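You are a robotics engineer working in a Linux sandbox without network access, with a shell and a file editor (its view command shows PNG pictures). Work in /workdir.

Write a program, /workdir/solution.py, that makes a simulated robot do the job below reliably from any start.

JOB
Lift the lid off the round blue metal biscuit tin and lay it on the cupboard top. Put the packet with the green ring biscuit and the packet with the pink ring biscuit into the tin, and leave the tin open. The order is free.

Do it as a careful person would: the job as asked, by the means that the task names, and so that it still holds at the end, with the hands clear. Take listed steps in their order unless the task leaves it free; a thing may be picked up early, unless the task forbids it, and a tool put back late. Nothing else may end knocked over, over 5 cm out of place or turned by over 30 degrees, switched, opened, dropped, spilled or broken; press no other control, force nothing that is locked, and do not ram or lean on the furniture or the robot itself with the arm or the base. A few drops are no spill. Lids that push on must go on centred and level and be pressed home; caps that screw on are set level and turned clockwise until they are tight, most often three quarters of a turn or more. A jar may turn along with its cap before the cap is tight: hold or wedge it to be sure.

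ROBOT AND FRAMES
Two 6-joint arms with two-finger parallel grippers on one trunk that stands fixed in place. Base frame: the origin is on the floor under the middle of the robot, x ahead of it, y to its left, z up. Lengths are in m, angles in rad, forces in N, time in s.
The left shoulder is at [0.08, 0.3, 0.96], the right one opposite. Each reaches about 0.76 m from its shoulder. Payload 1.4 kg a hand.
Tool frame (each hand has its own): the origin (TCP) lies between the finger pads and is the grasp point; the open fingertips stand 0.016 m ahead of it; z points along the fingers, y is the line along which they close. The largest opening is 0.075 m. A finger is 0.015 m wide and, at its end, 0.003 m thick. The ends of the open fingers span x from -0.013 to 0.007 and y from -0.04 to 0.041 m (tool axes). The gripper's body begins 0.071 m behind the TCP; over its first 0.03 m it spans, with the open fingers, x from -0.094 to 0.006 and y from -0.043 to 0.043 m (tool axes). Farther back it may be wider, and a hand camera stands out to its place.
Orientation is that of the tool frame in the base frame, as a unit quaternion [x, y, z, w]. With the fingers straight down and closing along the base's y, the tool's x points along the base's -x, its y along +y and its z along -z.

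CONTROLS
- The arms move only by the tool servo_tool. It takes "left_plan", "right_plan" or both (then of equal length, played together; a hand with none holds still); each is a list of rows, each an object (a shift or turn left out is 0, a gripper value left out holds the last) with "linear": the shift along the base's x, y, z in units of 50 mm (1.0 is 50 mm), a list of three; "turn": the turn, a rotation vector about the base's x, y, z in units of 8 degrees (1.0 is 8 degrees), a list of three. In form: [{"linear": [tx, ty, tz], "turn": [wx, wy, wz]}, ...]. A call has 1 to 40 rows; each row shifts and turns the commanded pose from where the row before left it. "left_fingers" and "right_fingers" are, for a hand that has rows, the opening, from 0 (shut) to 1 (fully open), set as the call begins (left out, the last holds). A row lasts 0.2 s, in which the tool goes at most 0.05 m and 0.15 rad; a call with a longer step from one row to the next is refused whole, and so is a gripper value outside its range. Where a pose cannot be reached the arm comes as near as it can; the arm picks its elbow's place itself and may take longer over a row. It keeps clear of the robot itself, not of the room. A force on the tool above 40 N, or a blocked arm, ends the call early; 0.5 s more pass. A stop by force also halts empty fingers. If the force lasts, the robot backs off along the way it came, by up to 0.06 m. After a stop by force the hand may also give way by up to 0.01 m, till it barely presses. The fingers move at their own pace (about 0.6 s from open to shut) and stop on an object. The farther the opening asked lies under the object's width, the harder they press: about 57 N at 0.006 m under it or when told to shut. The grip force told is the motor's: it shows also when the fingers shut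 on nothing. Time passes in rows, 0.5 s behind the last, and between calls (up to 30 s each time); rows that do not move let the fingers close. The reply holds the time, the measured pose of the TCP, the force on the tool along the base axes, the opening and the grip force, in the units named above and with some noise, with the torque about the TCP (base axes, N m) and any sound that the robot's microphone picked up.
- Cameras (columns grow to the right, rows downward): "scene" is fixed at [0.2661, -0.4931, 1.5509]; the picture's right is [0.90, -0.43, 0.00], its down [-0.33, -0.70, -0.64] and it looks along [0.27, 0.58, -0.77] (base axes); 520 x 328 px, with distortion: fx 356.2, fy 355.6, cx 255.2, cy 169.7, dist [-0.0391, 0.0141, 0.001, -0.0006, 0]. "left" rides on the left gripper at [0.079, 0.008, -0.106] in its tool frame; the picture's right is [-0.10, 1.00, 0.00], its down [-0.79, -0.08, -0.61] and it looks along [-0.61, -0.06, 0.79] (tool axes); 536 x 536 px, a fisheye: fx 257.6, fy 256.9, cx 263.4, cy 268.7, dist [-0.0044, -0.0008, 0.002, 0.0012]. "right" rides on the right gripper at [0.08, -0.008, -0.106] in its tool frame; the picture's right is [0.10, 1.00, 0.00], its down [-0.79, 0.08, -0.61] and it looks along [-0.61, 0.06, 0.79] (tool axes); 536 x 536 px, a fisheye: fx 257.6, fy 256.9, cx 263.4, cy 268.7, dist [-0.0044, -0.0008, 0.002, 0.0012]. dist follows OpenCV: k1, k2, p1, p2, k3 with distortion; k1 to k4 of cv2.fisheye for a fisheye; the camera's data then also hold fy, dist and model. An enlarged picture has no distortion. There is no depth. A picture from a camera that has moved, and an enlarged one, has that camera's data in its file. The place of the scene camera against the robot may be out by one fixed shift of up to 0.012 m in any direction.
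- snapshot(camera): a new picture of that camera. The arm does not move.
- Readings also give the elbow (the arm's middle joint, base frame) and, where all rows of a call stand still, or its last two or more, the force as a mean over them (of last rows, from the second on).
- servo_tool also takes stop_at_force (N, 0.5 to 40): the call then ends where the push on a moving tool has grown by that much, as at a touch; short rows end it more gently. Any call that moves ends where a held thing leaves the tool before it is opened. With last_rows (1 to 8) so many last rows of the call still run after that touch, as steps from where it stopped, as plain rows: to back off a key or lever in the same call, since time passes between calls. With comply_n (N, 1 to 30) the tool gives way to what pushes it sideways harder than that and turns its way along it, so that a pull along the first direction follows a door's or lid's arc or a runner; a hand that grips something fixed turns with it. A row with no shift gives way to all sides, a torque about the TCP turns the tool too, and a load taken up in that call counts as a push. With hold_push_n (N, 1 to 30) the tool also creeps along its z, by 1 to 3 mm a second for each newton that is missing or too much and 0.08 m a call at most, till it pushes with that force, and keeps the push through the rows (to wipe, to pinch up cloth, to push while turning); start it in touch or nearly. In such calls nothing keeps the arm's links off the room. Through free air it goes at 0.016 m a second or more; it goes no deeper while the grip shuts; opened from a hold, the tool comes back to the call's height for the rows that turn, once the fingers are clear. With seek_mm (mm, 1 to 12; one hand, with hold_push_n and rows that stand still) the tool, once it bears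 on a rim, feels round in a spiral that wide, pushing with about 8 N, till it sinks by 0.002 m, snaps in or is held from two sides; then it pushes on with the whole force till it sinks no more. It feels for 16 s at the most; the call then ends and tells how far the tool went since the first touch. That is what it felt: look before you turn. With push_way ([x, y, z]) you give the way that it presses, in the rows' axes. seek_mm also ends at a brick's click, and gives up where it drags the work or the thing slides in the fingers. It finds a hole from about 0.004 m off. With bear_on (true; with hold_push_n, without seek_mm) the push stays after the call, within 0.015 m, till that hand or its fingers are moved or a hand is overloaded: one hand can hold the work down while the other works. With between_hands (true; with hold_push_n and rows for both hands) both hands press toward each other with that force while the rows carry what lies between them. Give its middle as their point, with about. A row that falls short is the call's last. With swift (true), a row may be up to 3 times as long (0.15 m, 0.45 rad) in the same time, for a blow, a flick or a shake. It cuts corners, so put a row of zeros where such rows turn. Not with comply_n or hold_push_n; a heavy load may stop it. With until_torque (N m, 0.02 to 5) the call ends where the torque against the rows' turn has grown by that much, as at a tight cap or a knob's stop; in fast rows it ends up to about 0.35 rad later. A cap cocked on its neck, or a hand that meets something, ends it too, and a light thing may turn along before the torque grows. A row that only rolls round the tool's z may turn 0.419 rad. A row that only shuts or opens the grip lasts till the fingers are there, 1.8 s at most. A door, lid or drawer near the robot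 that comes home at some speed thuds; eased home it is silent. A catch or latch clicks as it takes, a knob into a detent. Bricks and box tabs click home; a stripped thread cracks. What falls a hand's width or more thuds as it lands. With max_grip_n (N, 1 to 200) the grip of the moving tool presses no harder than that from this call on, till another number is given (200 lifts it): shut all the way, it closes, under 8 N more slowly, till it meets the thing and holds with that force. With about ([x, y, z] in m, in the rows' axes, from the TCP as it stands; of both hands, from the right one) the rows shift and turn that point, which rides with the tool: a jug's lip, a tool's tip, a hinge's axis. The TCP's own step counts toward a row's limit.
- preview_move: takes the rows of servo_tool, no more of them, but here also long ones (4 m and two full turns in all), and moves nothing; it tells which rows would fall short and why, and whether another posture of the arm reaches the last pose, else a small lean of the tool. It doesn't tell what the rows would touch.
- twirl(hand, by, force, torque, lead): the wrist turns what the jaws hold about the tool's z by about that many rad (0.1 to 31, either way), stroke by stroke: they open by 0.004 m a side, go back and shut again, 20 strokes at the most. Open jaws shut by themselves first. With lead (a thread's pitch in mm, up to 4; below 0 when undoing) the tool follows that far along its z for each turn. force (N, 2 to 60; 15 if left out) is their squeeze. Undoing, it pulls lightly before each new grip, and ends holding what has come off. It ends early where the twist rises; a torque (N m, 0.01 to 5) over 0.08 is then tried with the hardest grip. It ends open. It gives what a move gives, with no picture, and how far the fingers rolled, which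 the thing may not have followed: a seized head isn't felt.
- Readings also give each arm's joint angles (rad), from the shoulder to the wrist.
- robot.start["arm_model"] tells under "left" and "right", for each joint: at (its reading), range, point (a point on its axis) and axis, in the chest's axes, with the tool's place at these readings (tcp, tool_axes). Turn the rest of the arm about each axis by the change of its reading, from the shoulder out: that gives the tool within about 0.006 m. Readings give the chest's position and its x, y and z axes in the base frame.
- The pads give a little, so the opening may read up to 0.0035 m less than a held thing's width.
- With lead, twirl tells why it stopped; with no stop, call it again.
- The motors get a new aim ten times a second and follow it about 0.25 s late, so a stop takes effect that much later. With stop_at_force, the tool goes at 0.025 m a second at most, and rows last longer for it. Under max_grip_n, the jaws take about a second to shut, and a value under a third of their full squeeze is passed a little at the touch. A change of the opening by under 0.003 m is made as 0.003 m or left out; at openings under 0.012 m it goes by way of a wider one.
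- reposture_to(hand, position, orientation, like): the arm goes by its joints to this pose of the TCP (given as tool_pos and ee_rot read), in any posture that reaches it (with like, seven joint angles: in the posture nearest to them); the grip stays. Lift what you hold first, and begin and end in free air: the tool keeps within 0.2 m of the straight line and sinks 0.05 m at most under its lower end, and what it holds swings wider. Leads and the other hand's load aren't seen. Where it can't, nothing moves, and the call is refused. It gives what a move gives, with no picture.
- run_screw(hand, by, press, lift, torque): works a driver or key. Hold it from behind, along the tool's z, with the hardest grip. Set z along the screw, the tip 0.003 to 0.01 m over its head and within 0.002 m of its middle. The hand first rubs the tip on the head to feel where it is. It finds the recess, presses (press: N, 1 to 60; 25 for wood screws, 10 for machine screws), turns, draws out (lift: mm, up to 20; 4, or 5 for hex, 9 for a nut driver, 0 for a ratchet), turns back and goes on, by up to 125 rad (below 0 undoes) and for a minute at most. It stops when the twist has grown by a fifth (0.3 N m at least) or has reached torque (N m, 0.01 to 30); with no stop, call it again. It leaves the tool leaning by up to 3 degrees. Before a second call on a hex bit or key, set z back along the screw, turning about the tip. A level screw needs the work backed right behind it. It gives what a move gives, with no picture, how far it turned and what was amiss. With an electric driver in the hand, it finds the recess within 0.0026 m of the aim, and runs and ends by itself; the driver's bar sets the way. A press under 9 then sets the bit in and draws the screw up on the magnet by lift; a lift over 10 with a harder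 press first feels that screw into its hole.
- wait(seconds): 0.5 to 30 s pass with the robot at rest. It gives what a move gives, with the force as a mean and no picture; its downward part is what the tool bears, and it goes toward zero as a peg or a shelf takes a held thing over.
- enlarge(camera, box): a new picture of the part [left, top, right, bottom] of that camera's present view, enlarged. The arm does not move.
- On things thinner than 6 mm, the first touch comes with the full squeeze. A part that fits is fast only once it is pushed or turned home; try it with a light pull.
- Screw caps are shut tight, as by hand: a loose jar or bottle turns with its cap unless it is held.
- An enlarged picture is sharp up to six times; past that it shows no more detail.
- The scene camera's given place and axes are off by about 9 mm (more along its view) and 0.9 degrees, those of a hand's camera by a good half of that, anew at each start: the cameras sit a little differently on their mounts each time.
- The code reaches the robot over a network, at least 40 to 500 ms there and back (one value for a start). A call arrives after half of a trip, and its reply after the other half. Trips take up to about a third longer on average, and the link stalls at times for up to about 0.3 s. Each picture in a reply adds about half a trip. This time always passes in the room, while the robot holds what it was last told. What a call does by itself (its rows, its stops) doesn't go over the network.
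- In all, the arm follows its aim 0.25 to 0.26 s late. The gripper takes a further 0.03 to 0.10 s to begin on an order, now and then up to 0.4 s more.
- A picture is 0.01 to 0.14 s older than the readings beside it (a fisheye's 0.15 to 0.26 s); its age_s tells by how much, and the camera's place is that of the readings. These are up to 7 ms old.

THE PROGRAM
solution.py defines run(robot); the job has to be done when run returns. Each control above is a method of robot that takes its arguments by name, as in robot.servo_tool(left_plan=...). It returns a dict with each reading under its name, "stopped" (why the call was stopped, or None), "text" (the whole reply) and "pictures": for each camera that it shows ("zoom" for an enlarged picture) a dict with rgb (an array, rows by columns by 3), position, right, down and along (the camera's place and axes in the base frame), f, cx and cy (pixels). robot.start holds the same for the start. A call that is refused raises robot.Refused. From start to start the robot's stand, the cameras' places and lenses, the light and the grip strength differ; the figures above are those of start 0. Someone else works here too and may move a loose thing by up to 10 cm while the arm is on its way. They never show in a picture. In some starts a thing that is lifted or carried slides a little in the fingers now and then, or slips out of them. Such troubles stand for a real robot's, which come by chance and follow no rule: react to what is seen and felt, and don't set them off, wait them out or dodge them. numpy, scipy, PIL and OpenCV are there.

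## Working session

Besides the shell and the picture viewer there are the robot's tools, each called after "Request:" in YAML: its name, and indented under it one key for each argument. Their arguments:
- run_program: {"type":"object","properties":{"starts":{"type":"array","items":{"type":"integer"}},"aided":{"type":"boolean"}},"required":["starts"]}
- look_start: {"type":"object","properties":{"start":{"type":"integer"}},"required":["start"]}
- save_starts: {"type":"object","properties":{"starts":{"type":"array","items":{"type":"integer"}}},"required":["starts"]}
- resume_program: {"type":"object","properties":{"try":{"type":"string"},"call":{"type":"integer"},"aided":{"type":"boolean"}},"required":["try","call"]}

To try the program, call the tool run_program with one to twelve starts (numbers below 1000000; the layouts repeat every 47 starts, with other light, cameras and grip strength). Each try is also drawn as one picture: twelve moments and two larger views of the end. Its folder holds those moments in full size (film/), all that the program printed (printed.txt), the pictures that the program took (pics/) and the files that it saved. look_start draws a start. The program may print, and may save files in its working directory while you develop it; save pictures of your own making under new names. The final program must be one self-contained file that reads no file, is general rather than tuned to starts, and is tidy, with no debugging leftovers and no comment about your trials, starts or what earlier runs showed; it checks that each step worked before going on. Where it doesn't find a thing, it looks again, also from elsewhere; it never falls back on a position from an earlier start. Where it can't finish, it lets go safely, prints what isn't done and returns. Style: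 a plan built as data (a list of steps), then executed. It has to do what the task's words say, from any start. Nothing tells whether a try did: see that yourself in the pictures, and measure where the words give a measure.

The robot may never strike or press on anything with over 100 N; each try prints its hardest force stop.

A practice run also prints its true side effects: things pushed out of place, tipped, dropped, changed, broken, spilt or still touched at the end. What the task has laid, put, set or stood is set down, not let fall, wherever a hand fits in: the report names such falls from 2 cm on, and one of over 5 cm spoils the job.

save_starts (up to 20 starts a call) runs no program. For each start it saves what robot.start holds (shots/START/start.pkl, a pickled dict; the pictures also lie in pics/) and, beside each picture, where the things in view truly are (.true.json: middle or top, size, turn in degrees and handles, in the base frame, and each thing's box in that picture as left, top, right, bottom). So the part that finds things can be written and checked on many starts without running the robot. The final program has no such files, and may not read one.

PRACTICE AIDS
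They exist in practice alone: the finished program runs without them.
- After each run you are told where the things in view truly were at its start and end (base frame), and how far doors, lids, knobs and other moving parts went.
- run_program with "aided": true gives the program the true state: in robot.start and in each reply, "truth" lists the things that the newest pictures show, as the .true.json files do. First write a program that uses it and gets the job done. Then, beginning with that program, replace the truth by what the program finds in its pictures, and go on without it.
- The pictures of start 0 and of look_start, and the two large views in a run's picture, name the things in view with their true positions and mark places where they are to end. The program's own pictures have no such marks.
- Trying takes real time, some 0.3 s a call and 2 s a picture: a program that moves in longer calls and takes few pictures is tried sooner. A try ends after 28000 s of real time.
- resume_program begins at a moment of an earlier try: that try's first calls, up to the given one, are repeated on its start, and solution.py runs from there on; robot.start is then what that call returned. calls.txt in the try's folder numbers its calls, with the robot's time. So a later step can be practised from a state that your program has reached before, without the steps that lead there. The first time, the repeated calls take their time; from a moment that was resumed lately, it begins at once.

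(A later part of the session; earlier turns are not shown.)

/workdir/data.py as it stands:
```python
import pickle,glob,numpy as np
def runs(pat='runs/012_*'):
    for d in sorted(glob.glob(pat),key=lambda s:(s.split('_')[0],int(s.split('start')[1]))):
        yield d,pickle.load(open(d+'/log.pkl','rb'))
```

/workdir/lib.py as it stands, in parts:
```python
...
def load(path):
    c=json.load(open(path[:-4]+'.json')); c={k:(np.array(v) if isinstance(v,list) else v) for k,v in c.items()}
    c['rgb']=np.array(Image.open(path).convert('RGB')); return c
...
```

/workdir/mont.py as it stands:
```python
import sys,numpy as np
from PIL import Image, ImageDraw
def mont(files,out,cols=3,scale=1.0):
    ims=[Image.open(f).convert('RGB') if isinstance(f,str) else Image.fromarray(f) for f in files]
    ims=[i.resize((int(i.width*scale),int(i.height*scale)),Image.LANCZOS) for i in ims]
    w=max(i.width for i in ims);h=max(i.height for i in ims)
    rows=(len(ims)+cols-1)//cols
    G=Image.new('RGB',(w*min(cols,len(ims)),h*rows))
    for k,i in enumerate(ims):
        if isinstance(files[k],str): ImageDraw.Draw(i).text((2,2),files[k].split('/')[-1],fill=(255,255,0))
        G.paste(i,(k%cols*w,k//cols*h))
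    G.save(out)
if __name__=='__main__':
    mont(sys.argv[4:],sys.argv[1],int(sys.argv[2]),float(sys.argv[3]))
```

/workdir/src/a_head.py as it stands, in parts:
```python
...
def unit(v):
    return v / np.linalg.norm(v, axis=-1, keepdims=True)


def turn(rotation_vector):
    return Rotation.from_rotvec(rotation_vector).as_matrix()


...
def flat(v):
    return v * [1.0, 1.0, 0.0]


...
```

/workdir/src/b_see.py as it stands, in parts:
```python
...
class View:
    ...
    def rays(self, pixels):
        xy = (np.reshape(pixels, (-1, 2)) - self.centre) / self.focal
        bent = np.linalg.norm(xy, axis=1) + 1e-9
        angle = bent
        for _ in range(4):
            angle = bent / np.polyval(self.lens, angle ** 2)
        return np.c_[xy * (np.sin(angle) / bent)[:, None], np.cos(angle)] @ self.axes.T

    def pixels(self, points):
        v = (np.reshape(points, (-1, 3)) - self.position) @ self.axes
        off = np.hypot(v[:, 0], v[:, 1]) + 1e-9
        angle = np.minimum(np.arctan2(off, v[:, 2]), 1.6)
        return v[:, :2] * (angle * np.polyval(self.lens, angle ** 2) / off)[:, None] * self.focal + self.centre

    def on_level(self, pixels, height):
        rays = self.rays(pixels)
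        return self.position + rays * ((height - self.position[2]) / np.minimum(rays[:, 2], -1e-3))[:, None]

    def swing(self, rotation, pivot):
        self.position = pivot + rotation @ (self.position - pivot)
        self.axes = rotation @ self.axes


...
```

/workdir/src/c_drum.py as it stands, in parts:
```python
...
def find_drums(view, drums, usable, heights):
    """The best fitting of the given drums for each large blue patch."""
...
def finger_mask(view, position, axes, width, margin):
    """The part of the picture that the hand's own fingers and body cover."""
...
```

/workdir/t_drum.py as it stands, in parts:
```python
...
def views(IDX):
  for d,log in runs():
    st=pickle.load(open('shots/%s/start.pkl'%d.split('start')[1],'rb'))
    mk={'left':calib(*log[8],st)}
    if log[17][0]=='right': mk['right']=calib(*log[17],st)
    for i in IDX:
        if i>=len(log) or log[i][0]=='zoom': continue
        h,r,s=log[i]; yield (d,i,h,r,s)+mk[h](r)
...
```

View /tmp/m.png

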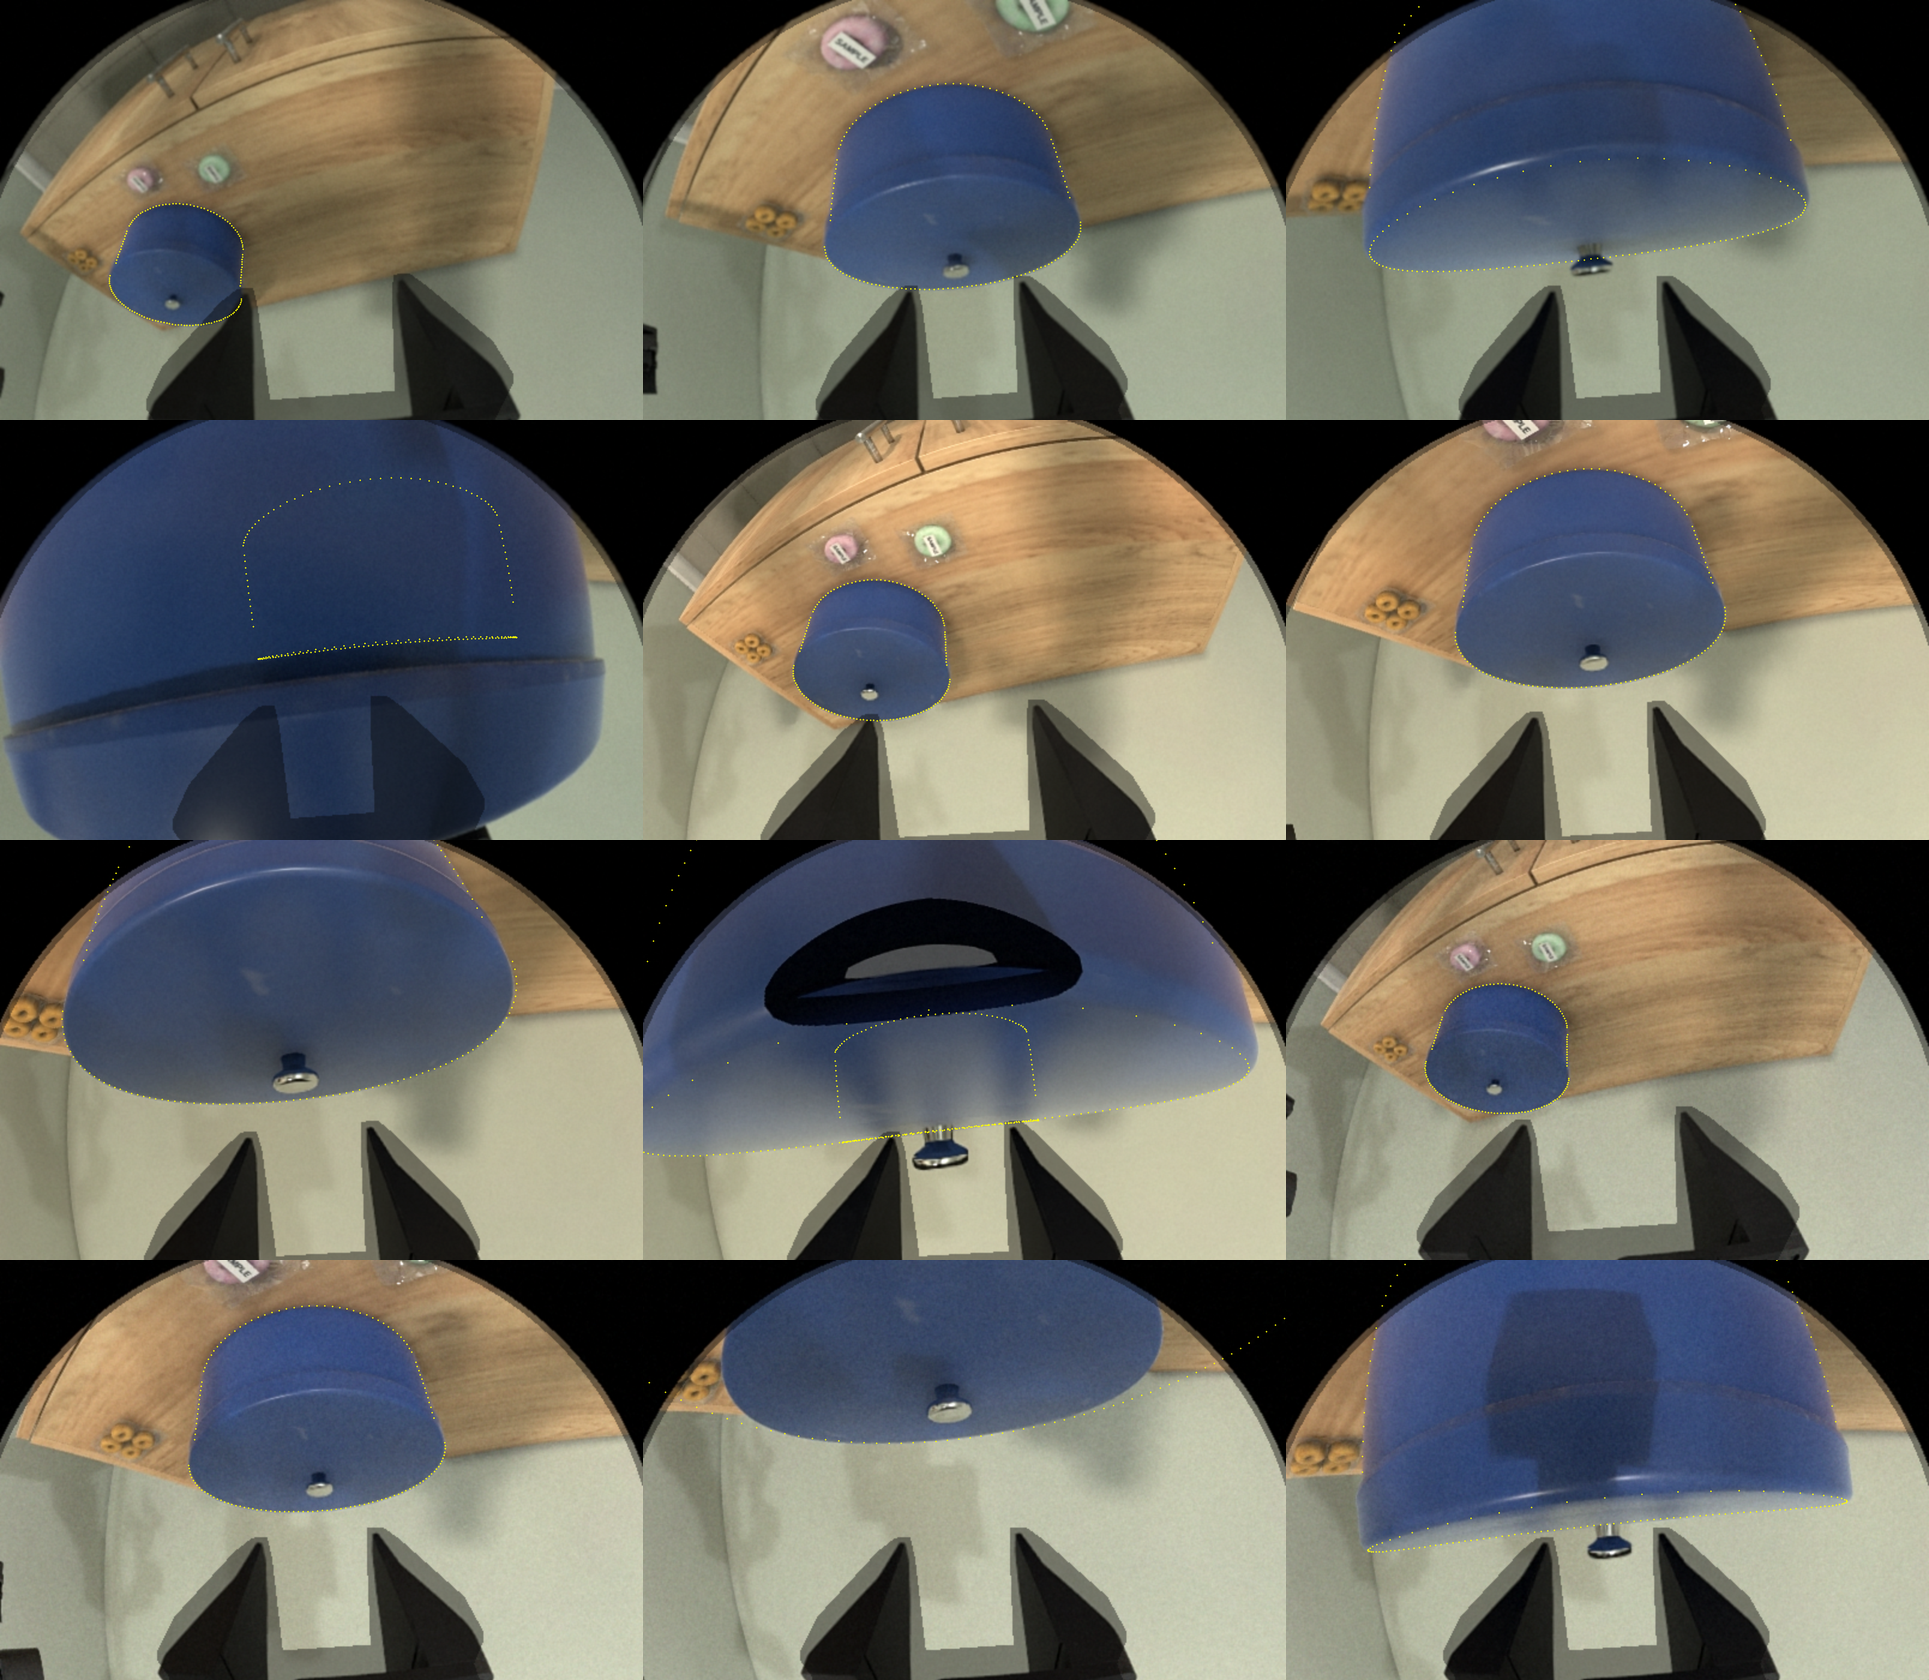

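```bash
cd /workdir && cat > t_pk.py <<'E'
import sys; sys.argv=[0,'0']
from t_drum import *
ims=[]
for d,i,h,r,s,v,p,R in views([0,10,11,12,14,15,19,22,23,25]):
    if int(d.split('start')[1]) not in (2,3,5,9,11): continue
    for t in r['truth']:
        if t['name']!='sample packet': continue
        c=np.array(t['centre']); q=v.pixels(c)[0]; k=int(0.05/np.linalg.norm(c-v.position)*257)
        if not(k<q[0]<536-k and k/2<q[1]<536-k): continue
        pink=(v.red>-0.1)&(v.blue>0.18)&(v.blue<0.45)&(v.blue+v.red>0.18); green=(v.red<-0.27)&(v.blue>0.0)&(v.blue+v.red<-0.09)&(v.red>-.55)
        im=np.clip(v.rgb*1.5,0,255).astype(np.uint8); m=im//2; m[pink]=(255,0,255); m[green]=(0,255,0)
        f=lambda a: cv2.resize(cv2.getRectSubPix(a,(2*k,2*k),tuple(q)),(96,96))
        ims.append(np.hstack([f(im),f(m)]))
mont(ims,'/tmp/m.png',9,1)
E
python3 t_pk.py
```

```text
(no output)
```

View /tmp/m.png

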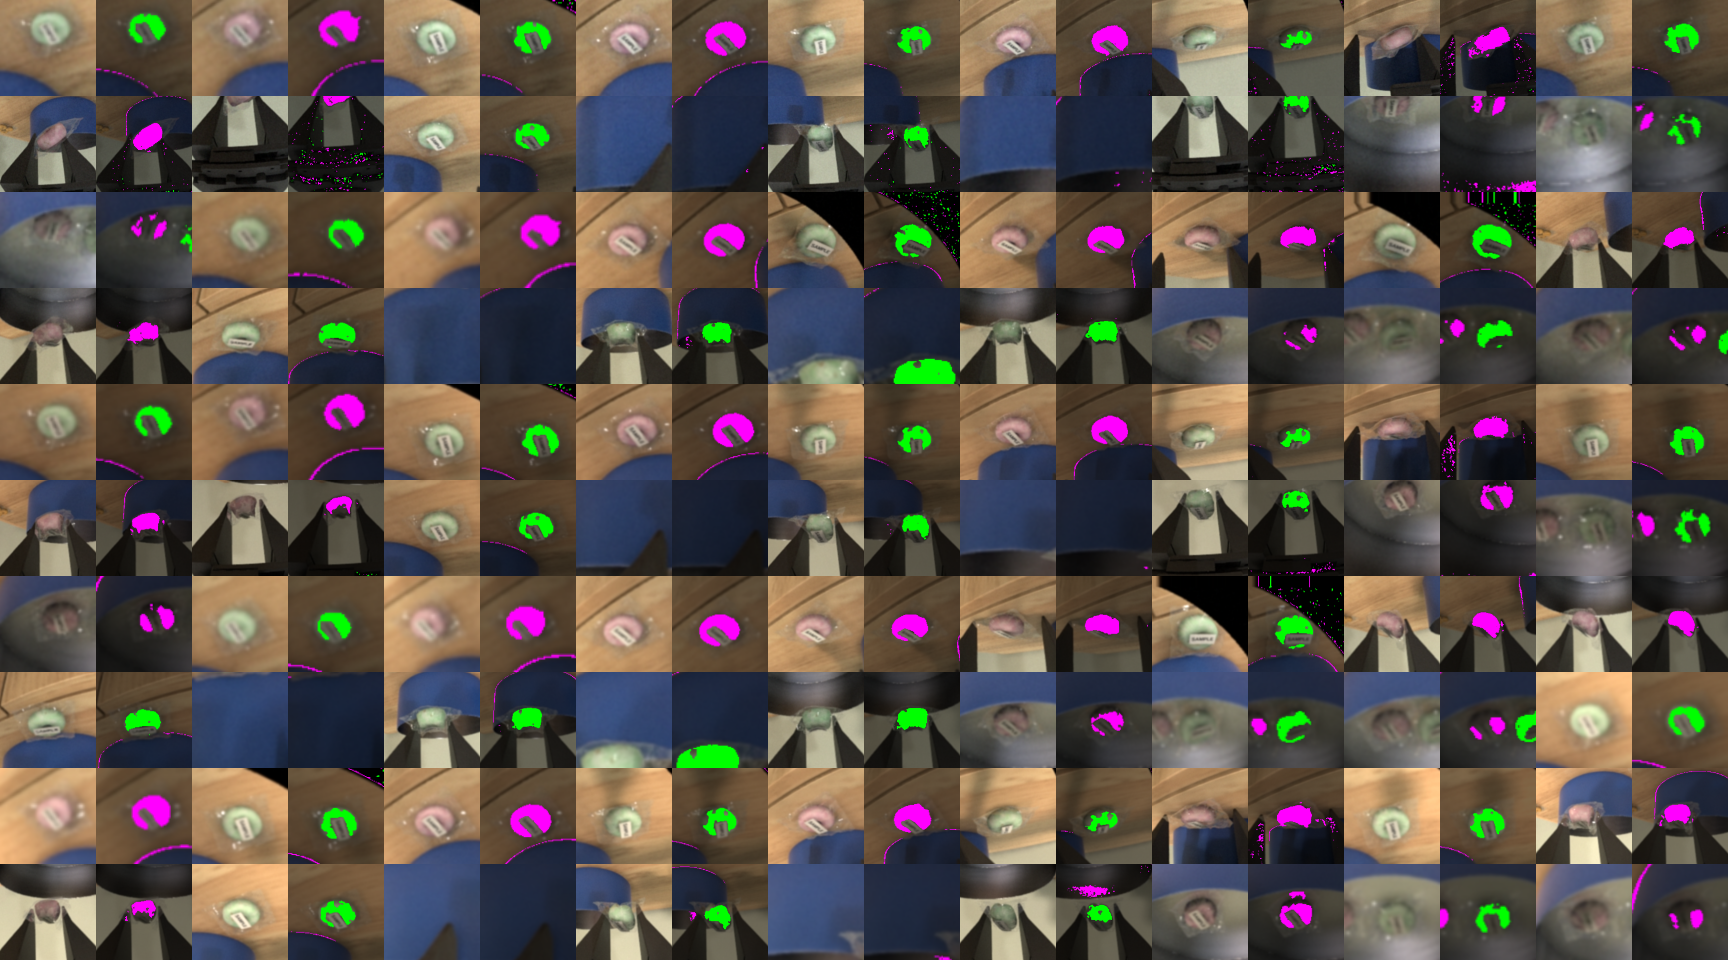

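```bash
cd /workdir && cat > src/c_ring.py <<'E'


def ring_mask(view, colour):
    if colour == "pink":
        mask = (view.red > -0.10) & (view.blue > 0.18) & (view.blue < 0.45) & (view.blue + view.red > 0.18)
    else:
        mask = (view.red > -0.55) & (view.red < -0.26) & (view.blue > 0.0) & (view.blue + view.red < -0.09)
    mask &= view.inside & (view.light > 0.25) & (cv2.dilate(np.uint8(view.paint), np.ones((7, 7))) == 0)
    return cv2.medianBlur(np.uint8(mask), 3) > 0


def ring_at(view, pixels, point, radius):
    """Those of the pixels that show something within the radius of the point, and the area that they cover there."""
    sight = point - view.position
    close = pixels[np.linalg.norm(np.cross(view.rays(pixels), sight), axis=1) < radius]
    return close, len(close) * (sight @ sight) / view.focal.prod()


def find_ring(view, colour, usable, table, allowed):
    """The middle of the ring biscuit of that colour, lying at the table's height, or None."""
    pixels = np.argwhere(ring_mask(view, colour) & usable)[:, ::-1]
    points = view.on_level(pixels, table + RING_HEIGHT)
    seeds = points[allowed(points)]
    if len(seeds) < 10:
        return None
    middle = max(seeds[::1 + len(seeds) // 150], key=lambda p: ring_at(view, pixels, p, RING_RADIUS)[1])
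    for _ in range(2):
        close, area = ring_at(view, pixels, middle, 1.4 * RING_RADIUS)
        if len(close) < 10 or area < 1e-4:
            return None
        shape = cv2.moments(cv2.convexHull(np.int32(close)))
        if shape["m00"] < 10:
            return None
        middle = view.on_level([shape["m10"] / shape["m00"], shape["m01"] / shape["m00"]], table + RING_HEIGHT)[0]
    return middle
E
cat > t_sc.py <<'E'
import sys; sys.argv=[0,'0']
from t_drum import *
import t_drum
def nm(t): 
    if t['name']!='sample packet' or 'size' not in t: return t['name']
    return {0.06:'green',0.061:'pink'}.get(t['size'][1],'?')
S={}
for d,i,h,r,s,v,p,R in views([0,2,10,11,12,18,19,20]):
    us=v.inside&~finger_mask(v,p,R,s[h+'_grip_width'],4)
    fits=[f for f in find_drums(v,[SHUT_TIN,OPEN_TIN,LID],us,[0.8]) if f.drum!=LID]
    if not fits: print(d,i,'none'); continue
    f=fits[0]; T={nm(t):np.array(t['centre']) for t in r['truth']}
    Rt=turn(f.tilt); v.swing(Rt.T,p); foot=p+Rt.T@(f.foot-p); tr=T['biscuit tin']*[1,1,0]+[0,0,.8]
    u=unit(flat(p-[.06,.3 if h=='left' else -.3,0])); B=np.array([u,np.cross(UP,u),UP])
    o=''
    for col in('pink','green'):
        m=find_ring(v,col,us,foot[2],lambda P:gap(P,foot)<0.3)
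        if m is not None and col in T and T[col][2]<.815:
            o+=' %s %s dist %+.1f'%(col[0],(B@(m-T[col]))[:2]*1000,(gap(m,foot)-gap(T[col],tr))*1000); S.setdefault((i,f.drum.hollow,col),[]).append((gap(m,foot)-gap(T[col],tr))*1000)
    print(d[-2:],'%2d'%i,h[0],'open' if f.drum.hollow else 'shut',B@(foot-tr)*1000,np.degrees(B@f.tilt)[:2],'%.2f %.2f'%(f.support,f.seen),'h %.1f'%((p-foot)[2]*1000),o)
for k in sorted(S): print(k,len(S[k]),'%.1f %.1f'%(np.median(S[k]),np.std(S[k])))
E
python3 t_sc.py
```

```text
t0  0 l shut [12.6 -5.6  1.1] [-1.4 -2.8] 1.00 0.83 h 257.3  p [ 8.0 -2.6] dist +4.8 g [ 8.6 -3.2] dist +4.6
t0  2 l shut [10.7 -8.4 16.5] [-1.4 -4.7] 0.99 0.94 h 156.7  p [ 8.0 -7.8] dist +2.5 g [15.6 -6.0] dist -3.7
t0 10 r shut [ 9.7  2.8  4.0] [ 1.5 -2.8] 0.96 0.92 h 163.0  p [ 6.6  4.7] dist +3.6 g [ 7.0  6.2] dist +3.9
t0 11 r shut [ 9.3  4.0  5.3] [ 1.6 -2.6] 1.00 0.82 h 71.2  p [ 4.4  5.4] dist +4.5 g [ 4.6  6.6] dist +3.4
t0 12 r shut [ 8.4  3.5  5.6] [ 2.1 -2.3] 0.97 0.75 h 31.7  p [ 0.5  3.9] dist +5.8 g [-102.4  116.8] dist +143.3
t0 18 r shut [ 9.8  2.0  6.8] [ 1.2 -2.9] 0.97 0.80 h 166.6  g [ 6.9  5.4] dist +4.1
t0 19 r shut [14.9 -2.0 10.4] [ 3.5 -0.5] 0.96 0.54 h 58.6  g [ 5.2  3.7] dist +8.5
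t0 20 r shut [ 8.7  2.0  7.2] [ 1.4 -3.5] 0.98 0.37 h 19.2 
t1  0 l shut [ 8.2 -1.8 -3.8] [-0.8 -0.5] 1.00 0.94 h 260.7  p [ 5.2 -3.6] dist +3.0 g [ 3.8 -2.0] dist +3.4
t1  2 l shut [ 4.1 -3.3  0.6] [-1.4 -0.9] 0.97 1.00 h 175.2  p [13.0 -8.8] dist -8.0
t1 10 l shut [ 6.8 -1.2  0.8] [-1.5 -0.3] 0.97 0.94 h 173.0  p [ 3.7 -3.2] dist +3.4 g [ 2.2 -2.2] dist +3.7
t1 11 l shut [ 6.3 -2.0  2.5] [-1.3 -0.2] 0.97 0.64 h 75.7  p [ 1.5 -3.8] dist +5.0 g [-0.1 -4.7] dist +4.6
runs/012_start1 12 none
t1 18 l shut [ 10.3   0.2   0.5] [-1.1 -0.5] 0.99 0.88 h 166.0  g [ 3.5 -0.5] dist +5.4
t1 19 l shut [10.6 -0.9  1.2] [-1.1 -0.3] 0.97 0.74 h 83.2  g [ 2.3 -1.2] dist +6.9
t1 20 l open [ 8.6 -0.3 -1.5] [-1.6 -1.5] 1.00 0.25 h 19.9  g [10.2 -0.4] dist -1.4
t2  0 l shut [ 12.2   3.3 -17.6] [ 0.0  4.0] 1.00 1.00 h 279.4  p [ 8.2  2.1] dist +4.0 g [ 7.4  2.9] dist +3.6
t2  2 l shut [ 11.0   6.4 -12.2] [-0.6  3.2] 0.98 1.00 h 177.1  p [ 18.4   0.7] dist -6.1
t2 10 l open [  8.3  10.9 -11.3] [-0.4  3.5] 1.00 0.99 h 184.9  p [ 6.4  7.4] dist +2.7 g [ 4.3  7.9] dist +2.6
t2 11 l open [  8.7  10.6 -10.1] [-0.7  3.5] 1.00 0.71 h 82.5  p [ 5.5  7.6] dist +3.8 g [ 3.3  6.9] dist +3.7
runs/012_start2 12 none
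t2 18 l open [ 33.2   7.5  21.2] [-0.1 -1.2] 0.98 0.88 h 137.5  g [ 27.7   6.0] dist +3.5
t2 19 l open [ 12.0   6.0 -10.9] [-0.1  3.8] 0.99 0.79 h 84.3  g [ 5.6  4.6] dist +4.2
t2 20 l open [-120.7    7.8   14.0] [ 1.8  9.8] 0.30 0.37 h -8.5 
t3  0 l shut [13.6 -0.3 -8.8] [ 1.7  1.0] 1.00 0.89 h 268.7  p [ 9.4 -1.6] dist +4.0 g [ 8.1 -0.6] dist +4.2
t3  2 l shut [ 6.9 -0.6 -2.5] [ 1.3  0.3] 0.97 1.00 h 176.4  p [14.0 -5.1] dist -5.7
t3 10 l open [ 2.6  2.2 -2.5] [ 1.5  0.7] 0.99 1.00 h 178.7  p [ 3.9 -0.9] dist +2.2 g [11.9 -6.2] dist -7.5
t3 11 l open [ 2.4  2.9 -0.9] [ 1.4  0.9] 0.97 0.81 h 76.1  p [ 1.3  0.1] dist +3.0 g [ 0.0 -3.1] dist +3.4
t3 12 l shut [ 4.0  9.8 -4.0] [ 1.8  2.1] 0.91 0.51 h 34.7  g [ 2.2 -5.6] dist +5.6
t3 18 l open [ 7.6  5.6 -2.8] [ 1.7  0.6] 0.99 0.89 h 163.4  g [ 4.7  1.2] dist +2.8
t3 19 l open [ 8.2  2.6 -2.7] [ 1.3  0.8] 0.95 0.58 h 87.2  g [ 2.6 -0.9] dist +5.5
runs/012_start3 20 none
t4  0 l shut [ 8.0 -5.0 -4.4] [ 1.1 -1.0] 1.00 1.00 h 263.6  p [ 5.1 -3.6] dist +3.0 g [ 5.5 -2.2] dist +3.7
t4  2 l shut [ 6.4 -3.4  1.4] [ 0.9 -1.2] 0.99 1.00 h 169.9  p [10.4 -5.6] dist -3.6 g [14.0 -4.4] dist -7.2
t4 10 l shut [ 9.7 -2.8  1.1] [ 0.9 -0.7] 0.99 0.96 h 171.8  p [ 6.2 -2.9] dist +3.4 g [ 6.1 -1.9] dist +3.6
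t4 11 l shut [ 8.3 -3.9  2.9] [ 1.1 -0.6] 0.99 0.63 h 74.9  p [ 3.8 -3.4] dist +4.4 g [ 2.5 -4.3] dist +5.1
t4 12 l shut [-25.6 -86.3  19.9] [-0.3  4.4] 0.55 0.57 h -0.3 
t4 18 l shut [ 9.8 -1.6  0.6] [ 1.1 -0.8] 0.97 0.90 h 162.1  g [ 5.3  0.2] dist +4.9
t4 19 l shut [11.3 -4.2 11.9] [ 2.2  2.9] 0.95 0.81 h 71.6  g [-7.6 -1.9] dist +17.7
t4 20 l open [ 7.4 -3.1 -1.1] [ 0.7 -2.0] 1.00 0.29 h 20.3  g [13.6 -0.9] dist -4.3
t5  0 l shut [ -3.4 -15.4  -9.0] [ 2.7  1.1] 1.00 0.94 h 270.1  p [-5.7 -3.9] dist +3.4 g [ 1.1 -3.7] dist +4.0
t5  2 l shut [ 8.8 -2.3 -4.8] [ 3.3  0.7] 0.97 1.00 h 175.5  p [ 17.1   2.8] dist -9.0 g [ 25.9   6.3] dist -11.5
t5 10 l open [10.2 -5.5 -4.6] [ 3.2  1.0] 1.00 0.96 h 183.5  p [ 5.5  2.4] dist +3.0 g [ 11.4   4.0] dist +3.0
t5 11 l open [10.9 -5.9 -3.5] [ 2.6  1.2] 0.96 0.60 h 75.5  p [ 3.7  2.7] dist +5.2 g [ 10.7   3.6] dist +4.2
runs/012_start5 12 none
t5 18 l open [ 2.1 -4.6 -5.8] [ 3.1  1.0] 1.00 0.95 h 172.7  g [ 5.0  4.9] dist +3.5
t5 19 l open [ 2.8 -5.6 -3.5] [ 3.3  1.4] 1.00 0.81 h 86.6  g [ 3.9  3.6] dist +4.7
t5 20 l shut [-54.7  -4.0   8.1] [-3.4 -0.2] 0.49 0.67 h 6.7  g [-26.9   5.7] dist -14.7
t7  0 l shut [ 5.9 -1.4 -6.3] [-3.1 -0.1] 1.00 0.94 h 265.7  p [ 3.2 -0.9] dist +2.7 g [ 2.8  0.3] dist +3.5
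t7  2 l shut [ 3.5  0.8 -1.7] [-3.1 -0.3] 0.97 1.00 h 176.5  p [ 8.1  0.5] dist -4.5 g [ 15.2   5.9] dist -7.6
t7 10 l shut [ 5.7  0.7 -2.2] [-3.3  0.1] 0.99 0.97 h 177.4  p [ 2.2  1.7] dist +3.3 g [ 2.8  2.9] dist +3.6
t7 11 l shut [ 5.0  0.3  0.0] [-3.1  0.3] 0.98 0.65 h 76.9  p [-0.3  1.4] dist +5.1 g [ 0.1  0.5] dist +4.5
runs/012_start7 12 none
t7 18 l shut [ 6.2  1.6 -1.9] [-3.0  0.1] 0.95 0.90 h 159.6  g [ 3.2  3.5] dist +3.5
t7 19 l shut [ 5.5  1.3 -0.5] [-2.8  0.3] 1.00 0.81 h 84.6  g [ 1.2  3.3] dist +4.6
t7 20 l shut [ 5.3  0.6 -0.4] [-2.4 -0.4] 0.92 0.65 h 18.3  g [-0.4  3.8] dist +6.4
t8  0 l shut [  3.6 -10.0  -5.7] [ 2.2 -0.8] 1.00 0.93 h 263.9  p [ 0.4 -5.5] dist +3.6 g [ 3.2 -4.3] dist +3.9
t8  2 l shut [ 5.9 -5.7  1.1] [ 1.9 -1.1] 0.97 1.00 h 165.6  p [ 9.5 -5.6] dist -3.6 g [17.7 -0.6] dist -8.5
t8 10 l shut [ 8.0 -5.6  0.2] [ 1.8 -0.9] 0.99 0.94 h 179.0  p [ 4.7 -3.3] dist +2.6 g [ 5.9 -1.8] dist +3.3
t8 11 l shut [ 8.2 -8.0  2.6] [ 1.9 -0.7] 0.97 0.65 h 69.8  p [ 3.4 -4.8] dist +3.9 g [ 4.7 -5.2] dist +4.2
runs/012_start8 12 none
t8 18 l shut [ 8.5 -6.3 -0.7] [ 2.2 -0.8] 1.00 0.89 h 166.0  g [ 4.6 -1.2] dist +5.7
t8 19 l shut [ 8.4 -6.9  0.4] [ 1.9 -0.5] 0.97 0.72 h 82.9  g [ 3.5 -1.4] dist +6.9
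t8 20 l open [-54.7  -5.3  12.4] [ 1.7 -0.1] 0.40 0.43 h 6.5  g [-33.6   1.2] dist -15.7
t9  0 l shut [  1.0 -12.4  -6.0] [-0.2 -0.6] 1.00 0.90 h 263.4  p [-2.6 -4.1] dist +4.3 g [ 1.7 -4.2] dist +4.6
t9  2 l shut [ 6.8 -5.9  2.3] [ 0.3 -1.2] 0.99 1.00 h 170.6  p [ 7.3 -1.1] dist -1.6
t9 10 l open [11.5 -1.8  0.7] [ 0.1 -0.7] 0.96 0.96 h 176.7  p [ 5.0 -1.8] dist +1.8 g [17.7 -1.3] dist -6.0
t9 11 l open [11.8 -2.8  1.1] [ 0.2 -0.2] 0.95 0.59 h 74.8  p [ 4.1 -3.2] dist +2.4 g [ 9.0 -3.7] dist +2.9
t9 12 l shut [ 21.5 -12.1  -9.9] [  8.1 -11.9] 0.66 0.43 h 29.3  g [ 13.1   5.5] dist +3.2
t9 18 l open [ 7.3 -7.2  0.5] [ 0.3 -0.6] 0.98 0.90 h 159.7  g [ 3.8 -1.5] dist +3.2
t9 19 l open [ 7.2 -7.1  0.9] [-0.1 -0.4] 0.99 0.58 h 82.1  g [ 1.4 -1.1] dist +5.4
runs/012_start9 20 none
11  0 l shut [ 6.1 -9.9 -4.5] [ 2.0 -0.2] 1.00 0.92 h 264.7  p [ 2.6 -5.3] dist +3.9 g [ 4.4 -4.9] dist +4.4
11  2 l shut [ 6.2 -5.3 -0.2] [ 1.7 -0.8] 0.97 1.00 h 170.5  p [14.1 -6.9] dist -7.5
11 10 l open [ 8.3 -4.1 -0.3] [ 1.7 -0.4] 0.99 0.96 h 176.9  p [ 5.0 -3.1] dist +2.9 g [ 5.9 -2.0] dist +3.0
11 11 l open [ 8.2 -2.8  1.1] [ 1.5 -0.5] 0.95 0.66 h 72.5  p [ 2.4 -1.4] dist +5.2 g [ 4.2 -1.6] dist +4.1
runs/012_start11 12 none
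11 18 l open [ 7.0 -3.4  0.1] [ 1.8 -0.5] 0.98 0.93 h 162.7  g [ 4.7 -0.3] dist +3.7
11 19 l open [ 6.3 -4.6  0.4] [ 2.0 -0.2] 1.00 0.79 h 84.6  g [ 2.4 -1.5] dist +5.0
11 20 l open [ 5.2 -5.4  0.5] [ 1.9 -1.1] 0.83 0.41 h 17.5  g [-0.3 -1.9] dist +6.5
14  0 l shut [ 7.1 -8.4 -6.6] [ 2.7  0.2] 1.00 0.94 h 265.0  p [ 3.4 -5.1] dist +3.9 g [ 5.2 -4.0] dist +4.2
14  2 l shut [ 8.0 -2.9 -1.2] [ 2.3 -0.1] 0.97 1.00 h 171.9  p [12.7 -4.8] dist -4.3 g [20.3 -2.8] dist -11.1
14 10 l shut [ 9.2 -2.9 -2.1] [ 2.2  0.2] 0.99 0.94 h 178.3  p [ 5.8 -2.2] dist +3.1 g [ 6.4 -0.8] dist +3.4
14 11 l shut [ 9.5 -4.8  0.8] [ 2.3  0.4] 0.96 0.69 h 71.5  p [ 4.6 -2.9] dist +4.4 g [ 4.8 -3.7] dist +4.8
runs/012_start14 12 none
14 18 l shut [ 9.3 -2.7 -2.6] [ 2.4 -0.0] 0.99 0.91 h 170.2  g [ 5.7 -0.0] dist +4.4
14 19 l shut [10.0 -4.4 -1.6] [ 2.5  0.1] 1.00 0.78 h 85.2  g [ 5.0 -1.6] dist +5.8
14 20 l open [ 8.4 -6.0 -2.6] [ 2.1 -0.6] 1.00 0.27 h 20.1  g [ 7.7 -3.0] dist +2.0
16  0 l shut [ 7.3 -5.3 -5.0] [ 1.9 -0.3] 1.00 0.95 h 262.9  p [ 4.6 -3.4] dist +2.8 g [ 5.5 -2.0] dist +3.4
16  2 l shut [ 6.9 -2.2  1.0] [ 1.6 -0.6] 0.97 1.00 h 172.5  p [14.8 -6.1] dist -7.4 g [19.2 -2.9] dist -11.2
16 10 l shut [ 8.8 -1.0  0.4] [ 1.5 -0.0] 0.97 0.93 h 173.4  p [ 6.3 -1.2] dist +2.6 g [ 5.8 -0.1] dist +3.1
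16 11 l shut [ 7.4 -1.9  2.4] [ 1.7  0.2] 0.97 0.65 h 75.5  p [ 2.9 -1.9] dist +4.5 g [ 2.2 -3.0] dist +4.3
runs/012_start16 12 none
16 18 l shut [ 9.7 -2.1 -0.6] [ 1.9 -0.2] 0.99 0.88 h 162.5  g [ 5.0 -0.2] dist +5.0
16 19 l shut [ 8.8 -3.2  0.5] [ 1.7 -0.1] 0.96 0.73 h 80.2  g [ 3.3 -1.0] dist +5.8
16 20 l open [ 6.7 -3.9 -0.7] [ 1.5 -1.0] 1.00 0.26 h 19.5  g [ 5.8 -1.8] dist +1.7
(0, False, 'green') 12 3.9 0.4
(0, False, 'pink') 12 3.7 0.6
(2, False, 'green') 7 -8.5 2.6
(2, False, 'pink') 12 -5.1 3.0
(10, False, 'green') 7 3.6 0.2
(10, False, 'pink') 7 3.3 0.4
(10, True, 'green') 5 2.6 4.7
(10, True, 'pink') 5 2.7 0.5
(11, False, 'green') 7 4.5 0.5
(11, False, 'pink') 7 4.5 0.4
(11, True, 'green') 5 3.7 0.5
(11, True, 'pink') 5 3.8 1.1
(12, False, 'green') 3 5.6 65.5
(12, False, 'pink') 1 5.8 0.0
(18, False, 'green') 7 4.9 0.7
(18, True, 'green') 5 3.5 0.3
(19, False, 'green') 7 6.9 4.1
(19, True, 'green') 5 5.0 0.5
(20, False, 'green') 2 -4.1 10.5
(20, True, 'green') 6 0.2 7.0
```

```bash
cd /workdir && python3 - <<'E'
from lib import *
import kin
np.set_printoptions(precision=4,suppress=True,linewidth=200)
for n in (0,1,2,5,9,12):
    st=pickle.load(open(f'shots/{n}/start.pkl','rb'))
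    for h,s in(('left',1),('right',-1)):
        m=st['arm_model'][h]; c=st['pictures'][h];R=Rot.from_quat(st[h+'_ee_rot']).as_matrix(); p=np.array(st[h+'_tool_pos'])
        P=np.array(m['point'])
        print(n,h,P[0],st['chest position'],'cam off',np.array(c['position'])-p-R@[.08,.008*s,-.1056],'j5->tcp',(np.array(m['tcp'])-P[5])@np.array(m['tool_axes']).T,'tcp-p',np.array(m['tcp'])+[0,0,.96]-p,np.array(st[h+'_joint angles'])[[1,3,4]])
E
grep -h -o "{'stopped.*\|{'heard.*" runs/*/printed.txt | sort | uniq -c; sed -n '/^def run/,$p' runs/011_start6/solution.py
```

```text
0 left [ 0.06    0.3    -0.0409] [-0.0, 0.0, 0.9601] cam off [-0.0001  0.0002  0.    ] j5->tcp [ 0.0835 -0.0003  0.1664] tcp-p [-0.0001  0.0001 -0.0001] [0.464 1.627 1.042]
0 right [ 0.06   -0.3    -0.0409] [-0.0, 0.0, 0.9601] cam off [0.0008 0.     0.0001] j5->tcp [0.0835 0.0001 0.1664] tcp-p [-0.0001  0.0001  0.    ] [0.468 1.627 1.04 ]
1 left [ 0.06    0.3    -0.0409] [0.0, 0.0, 0.96] cam off [-0.0004 -0.0001 -0.0002] j5->tcp [ 0.0835 -0.0001  0.1663] tcp-p [-0.0002 -0.0001 -0.0001] [0.464 1.627 1.047]
1 right [ 0.06   -0.3    -0.0409] [0.0, 0.0, 0.96] cam off [ 0.0012 -0.0002 -0.0001] j5->tcp [0.0836 0.0002 0.1663] tcp-p [0.     0.     0.0001] [0.468 1.627 1.044]
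2 left [ 0.06    0.3    -0.0409] [0.0001, 0.0002, 0.9599] cam off [-0.0027 -0.0003 -0.0018] j5->tcp [ 0.0836 -0.0002  0.1663] tcp-p [-0.0002  0.      0.0002] [0.464 1.613 1.084]
2 right [ 0.06   -0.3    -0.0409] [0.0001, 0.0002, 0.9599] cam off [ 0.001   0.0004 -0.0002] j5->tcp [0.0836 0.0003 0.1663] tcp-p [-0.0002  0.      0.    ] [0.468 1.627 1.042]
5 left [ 0.06    0.3    -0.0409] [0.0001, 0.0, 0.9601] cam off [ 0.0001 -0.0009 -0.0002] j5->tcp [ 0.0835 -0.0003  0.1663] tcp-p [-0.0002  0.      0.    ] [0.468 1.625 1.051]
5 right [ 0.06   -0.3    -0.0409] [0.0001, 0.0, 0.9601] cam off [ 0.0008  0.0012 -0.0004] j5->tcp [0.0835 0.0001 0.1663] tcp-p [ 0.  0. -0.] [0.468 1.627 1.042]
9 left [ 0.06    0.3    -0.0409] [0.0002, -0.0, 0.96] cam off [ 0.0002 -0.0004  0.0002] j5->tcp [ 0.0835 -0.0003  0.1663] tcp-p [ 0.0001 -0.0001  0.0003] [0.466 1.627 1.049]
9 right [ 0.06   -0.3    -0.0409] [0.0002, -0.0, 0.96] cam off [ 0.0009  0.0004 -0.0001] j5->tcp [0.0834 0.0002 0.1663] tcp-p [-0.0001  0.0001  0.0001] [0.468 1.627 1.04 ]
12 left [ 0.06    0.3    -0.0409] [0.0002, -0.0001, 0.9599] cam off [ 0.0002 -0.      0.    ] j5->tcp [ 0.0835 -0.0002  0.1662] tcp-p [0.0001 0.     0.0001] [0.466 1.628 1.045]
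12 right [ 0.06   -0.3    -0.0409] [0.0002, -0.0001, 0.9599] cam off [ 0.001  -0.0001 -0.0004] j5->tcp [0.0835 0.0002 0.1663] tcp-p [-0.0002 -0.0001 -0.0001] [0.468 1.628 1.044]
      6 {'heard': 'pop'}
      1 {'stopped': 'stopped in row 15 (left hand): the arm was blocked (hand on something outside); the commanded pose is now the measured one', 'stops so far': 1, 'stopped in row 15 (left hand)': 'the arm was blocked (hand on something outside); the commanded pose is now the measured one'}
      1 {'stopped': 'stopped in row 15 (left hand): the arm was blocked (hand on something outside); the commanded pose is now the measured one', 'stops so far': 2, 'stopped in row 15 (left hand)': 'the arm was blocked (hand on something outside); the commanded pose is now the measured one'}
      1 {'stopped': 'stopped in row 16 (left hand): the arm was blocked (hand on something outside); the commanded pose is now the measured one', 'stops so far': 1, 'stopped in row 16 (left hand)': 'the arm was blocked (hand on something outside); the commanded pose is now the measured one'}
      4 {'stopped': 'stopped in row 2 (left hand): the arm was blocked (hand on something outside); the commanded pose is now the measured one', 'stops so far': 1, 'stopped in row 2 (left hand)': 'the arm was blocked (hand on something outside); the commanded pose is now the measured one'}
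      4 {'stopped': 'stopped in row 2 (left hand): the arm was blocked (hand on something outside); the commanded pose is now the measured one', 'stops so far': 2, 'stopped in row 2 (left hand)': 'the arm was blocked (hand on something outside); the commanded pose is now the measured one'}
      1 {'stopped': 'stopped in row 2 (right hand): the arm was blocked (hand on something outside); the commanded pose is now the measured one', 'stops so far': 1, 'stopped in row 2 (right hand)': 'the arm was blocked (hand on something outside); the commanded pose is now the measured one'}
      1 {'stopped': 'stopped in row 2 (right hand): the arm was blocked (hand on something outside); the commanded pose is now the measured one', 'stops so far': 2, 'stopped in row 2 (right hand)': 'the arm was blocked (hand on something outside); the commanded pose is now the measured one'}
      1 {'stopped': None, 'text': 'left hand would fall short: row 1 (row 1: the arm is stretched; short by 0.068 m and 0.14 rad; no clear posture reaches the last pose from here; it does with the tool turned by [-0.209, -0.367, -0.314] rad about the base axes)', 'left hand would fall short': 'row 1 (row 1: the arm is stretched; short by 0.068 m and 0.14 rad; no clear posture reaches the last pose from here; it does with the tool turned by [-0.209, -0.367, -0.314] rad about the base axes)', 'truth': [{'name': 'biscuit tin', 'centre': [0.68, -0.05, 0.842], 'size': [0.196, 0.196, 0.085], 'yaw': 0.0, 'tilt': 0, 'foot_top_z': [0.8, 0.885]}, {'name': 'sample packet', 'centre': [0.57, 0.08, 0.809], 'size': [0.058, 0.06, 0.017], 'yaw': 0.0, 'tilt': 0, 'foot_top_z': [0.8, 0.817]}, {'name': 'sample packet', 'centre': [0.535, -0.01, 0.809], 'size': [0.058, 0.061, 0.017], 'yaw': 0.0, 'tilt': 0, 'foot_top_z': [0.8, 0.817]},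 {'name': 'four-ring packet', 'centre': [0.6, -0.23, 0.807], 'size': [0.067, 0.072, 0.014], 'yaw': 0.0, 'tilt': 0, 'foot_top_z': [0.8, 0.813]}, {'name': 'lid', 'centre': [0.68, -0.05, 0.888], 'size': [0.202, 0.202, 0.034], 'yaw': 0.0, 'tilt': 0, 'foot_top_z': [0.871, 0.905], 'handles': [[0.68, -0.05, 0.9]]}], 'pictures': {}}
def run(robot):
    d=D(robot); h='left'
    def zl():
        r=robot.enlarge(camera=h,box=[160,130,380,350]); d.note('zoomleft',r); print([t for t in r['truth'] if t['name'][:4]=='samp' and t['centre'][1]>0.04])
    p=np.array([0.566,0.08,0.85]); R=ori(h,p,30,da=23.5)
    d.go(h,p,R,step=0.015)
    d.rel(h,[0,0,-0.031],step=0.004)
    d.grip(h,0.033/0.075,1,max_grip_n=6)
    zl()
    d.rel(h,[0,0,0.05],step=0.005)
    d.r=robot.servo_tool(left_plan=[{'linear':[0,0,1]},{'linear':[0,0,-1]},{'linear':[-1,0,0]},{'linear':[1,0,0]}]*5); d.show(h,'shake'); zl()
    d.r=robot.wait(seconds=20); zl()
    d.rel(h,[0,0,-0.045],step=0.005)
    d.grip(h,1,1); zl()
    d.rel(h,[0,0,0.13])
    c=np.array([0.752,0.011,0.93]); u=c-[0.06,0.3,0.93]; u/=np.linalg.norm(u)
    p=c-0.06*u; d.go(h,p,ori(h,p,58),fingers=0.6); d.snap(h)
    d.rel(h,[0,0,-0.065],step=0.005); d.snap(h); d.zoom(c-0.05*u-[0,0,0.05],0.15)
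    for i in range(4):
        d.rel(h,-0.035*u,w=np.cross([0,0,1],u)*rad(6),step=0.005); d.snap(h)
    d.rel(h,0.01*u+[0,0,0.08])
```

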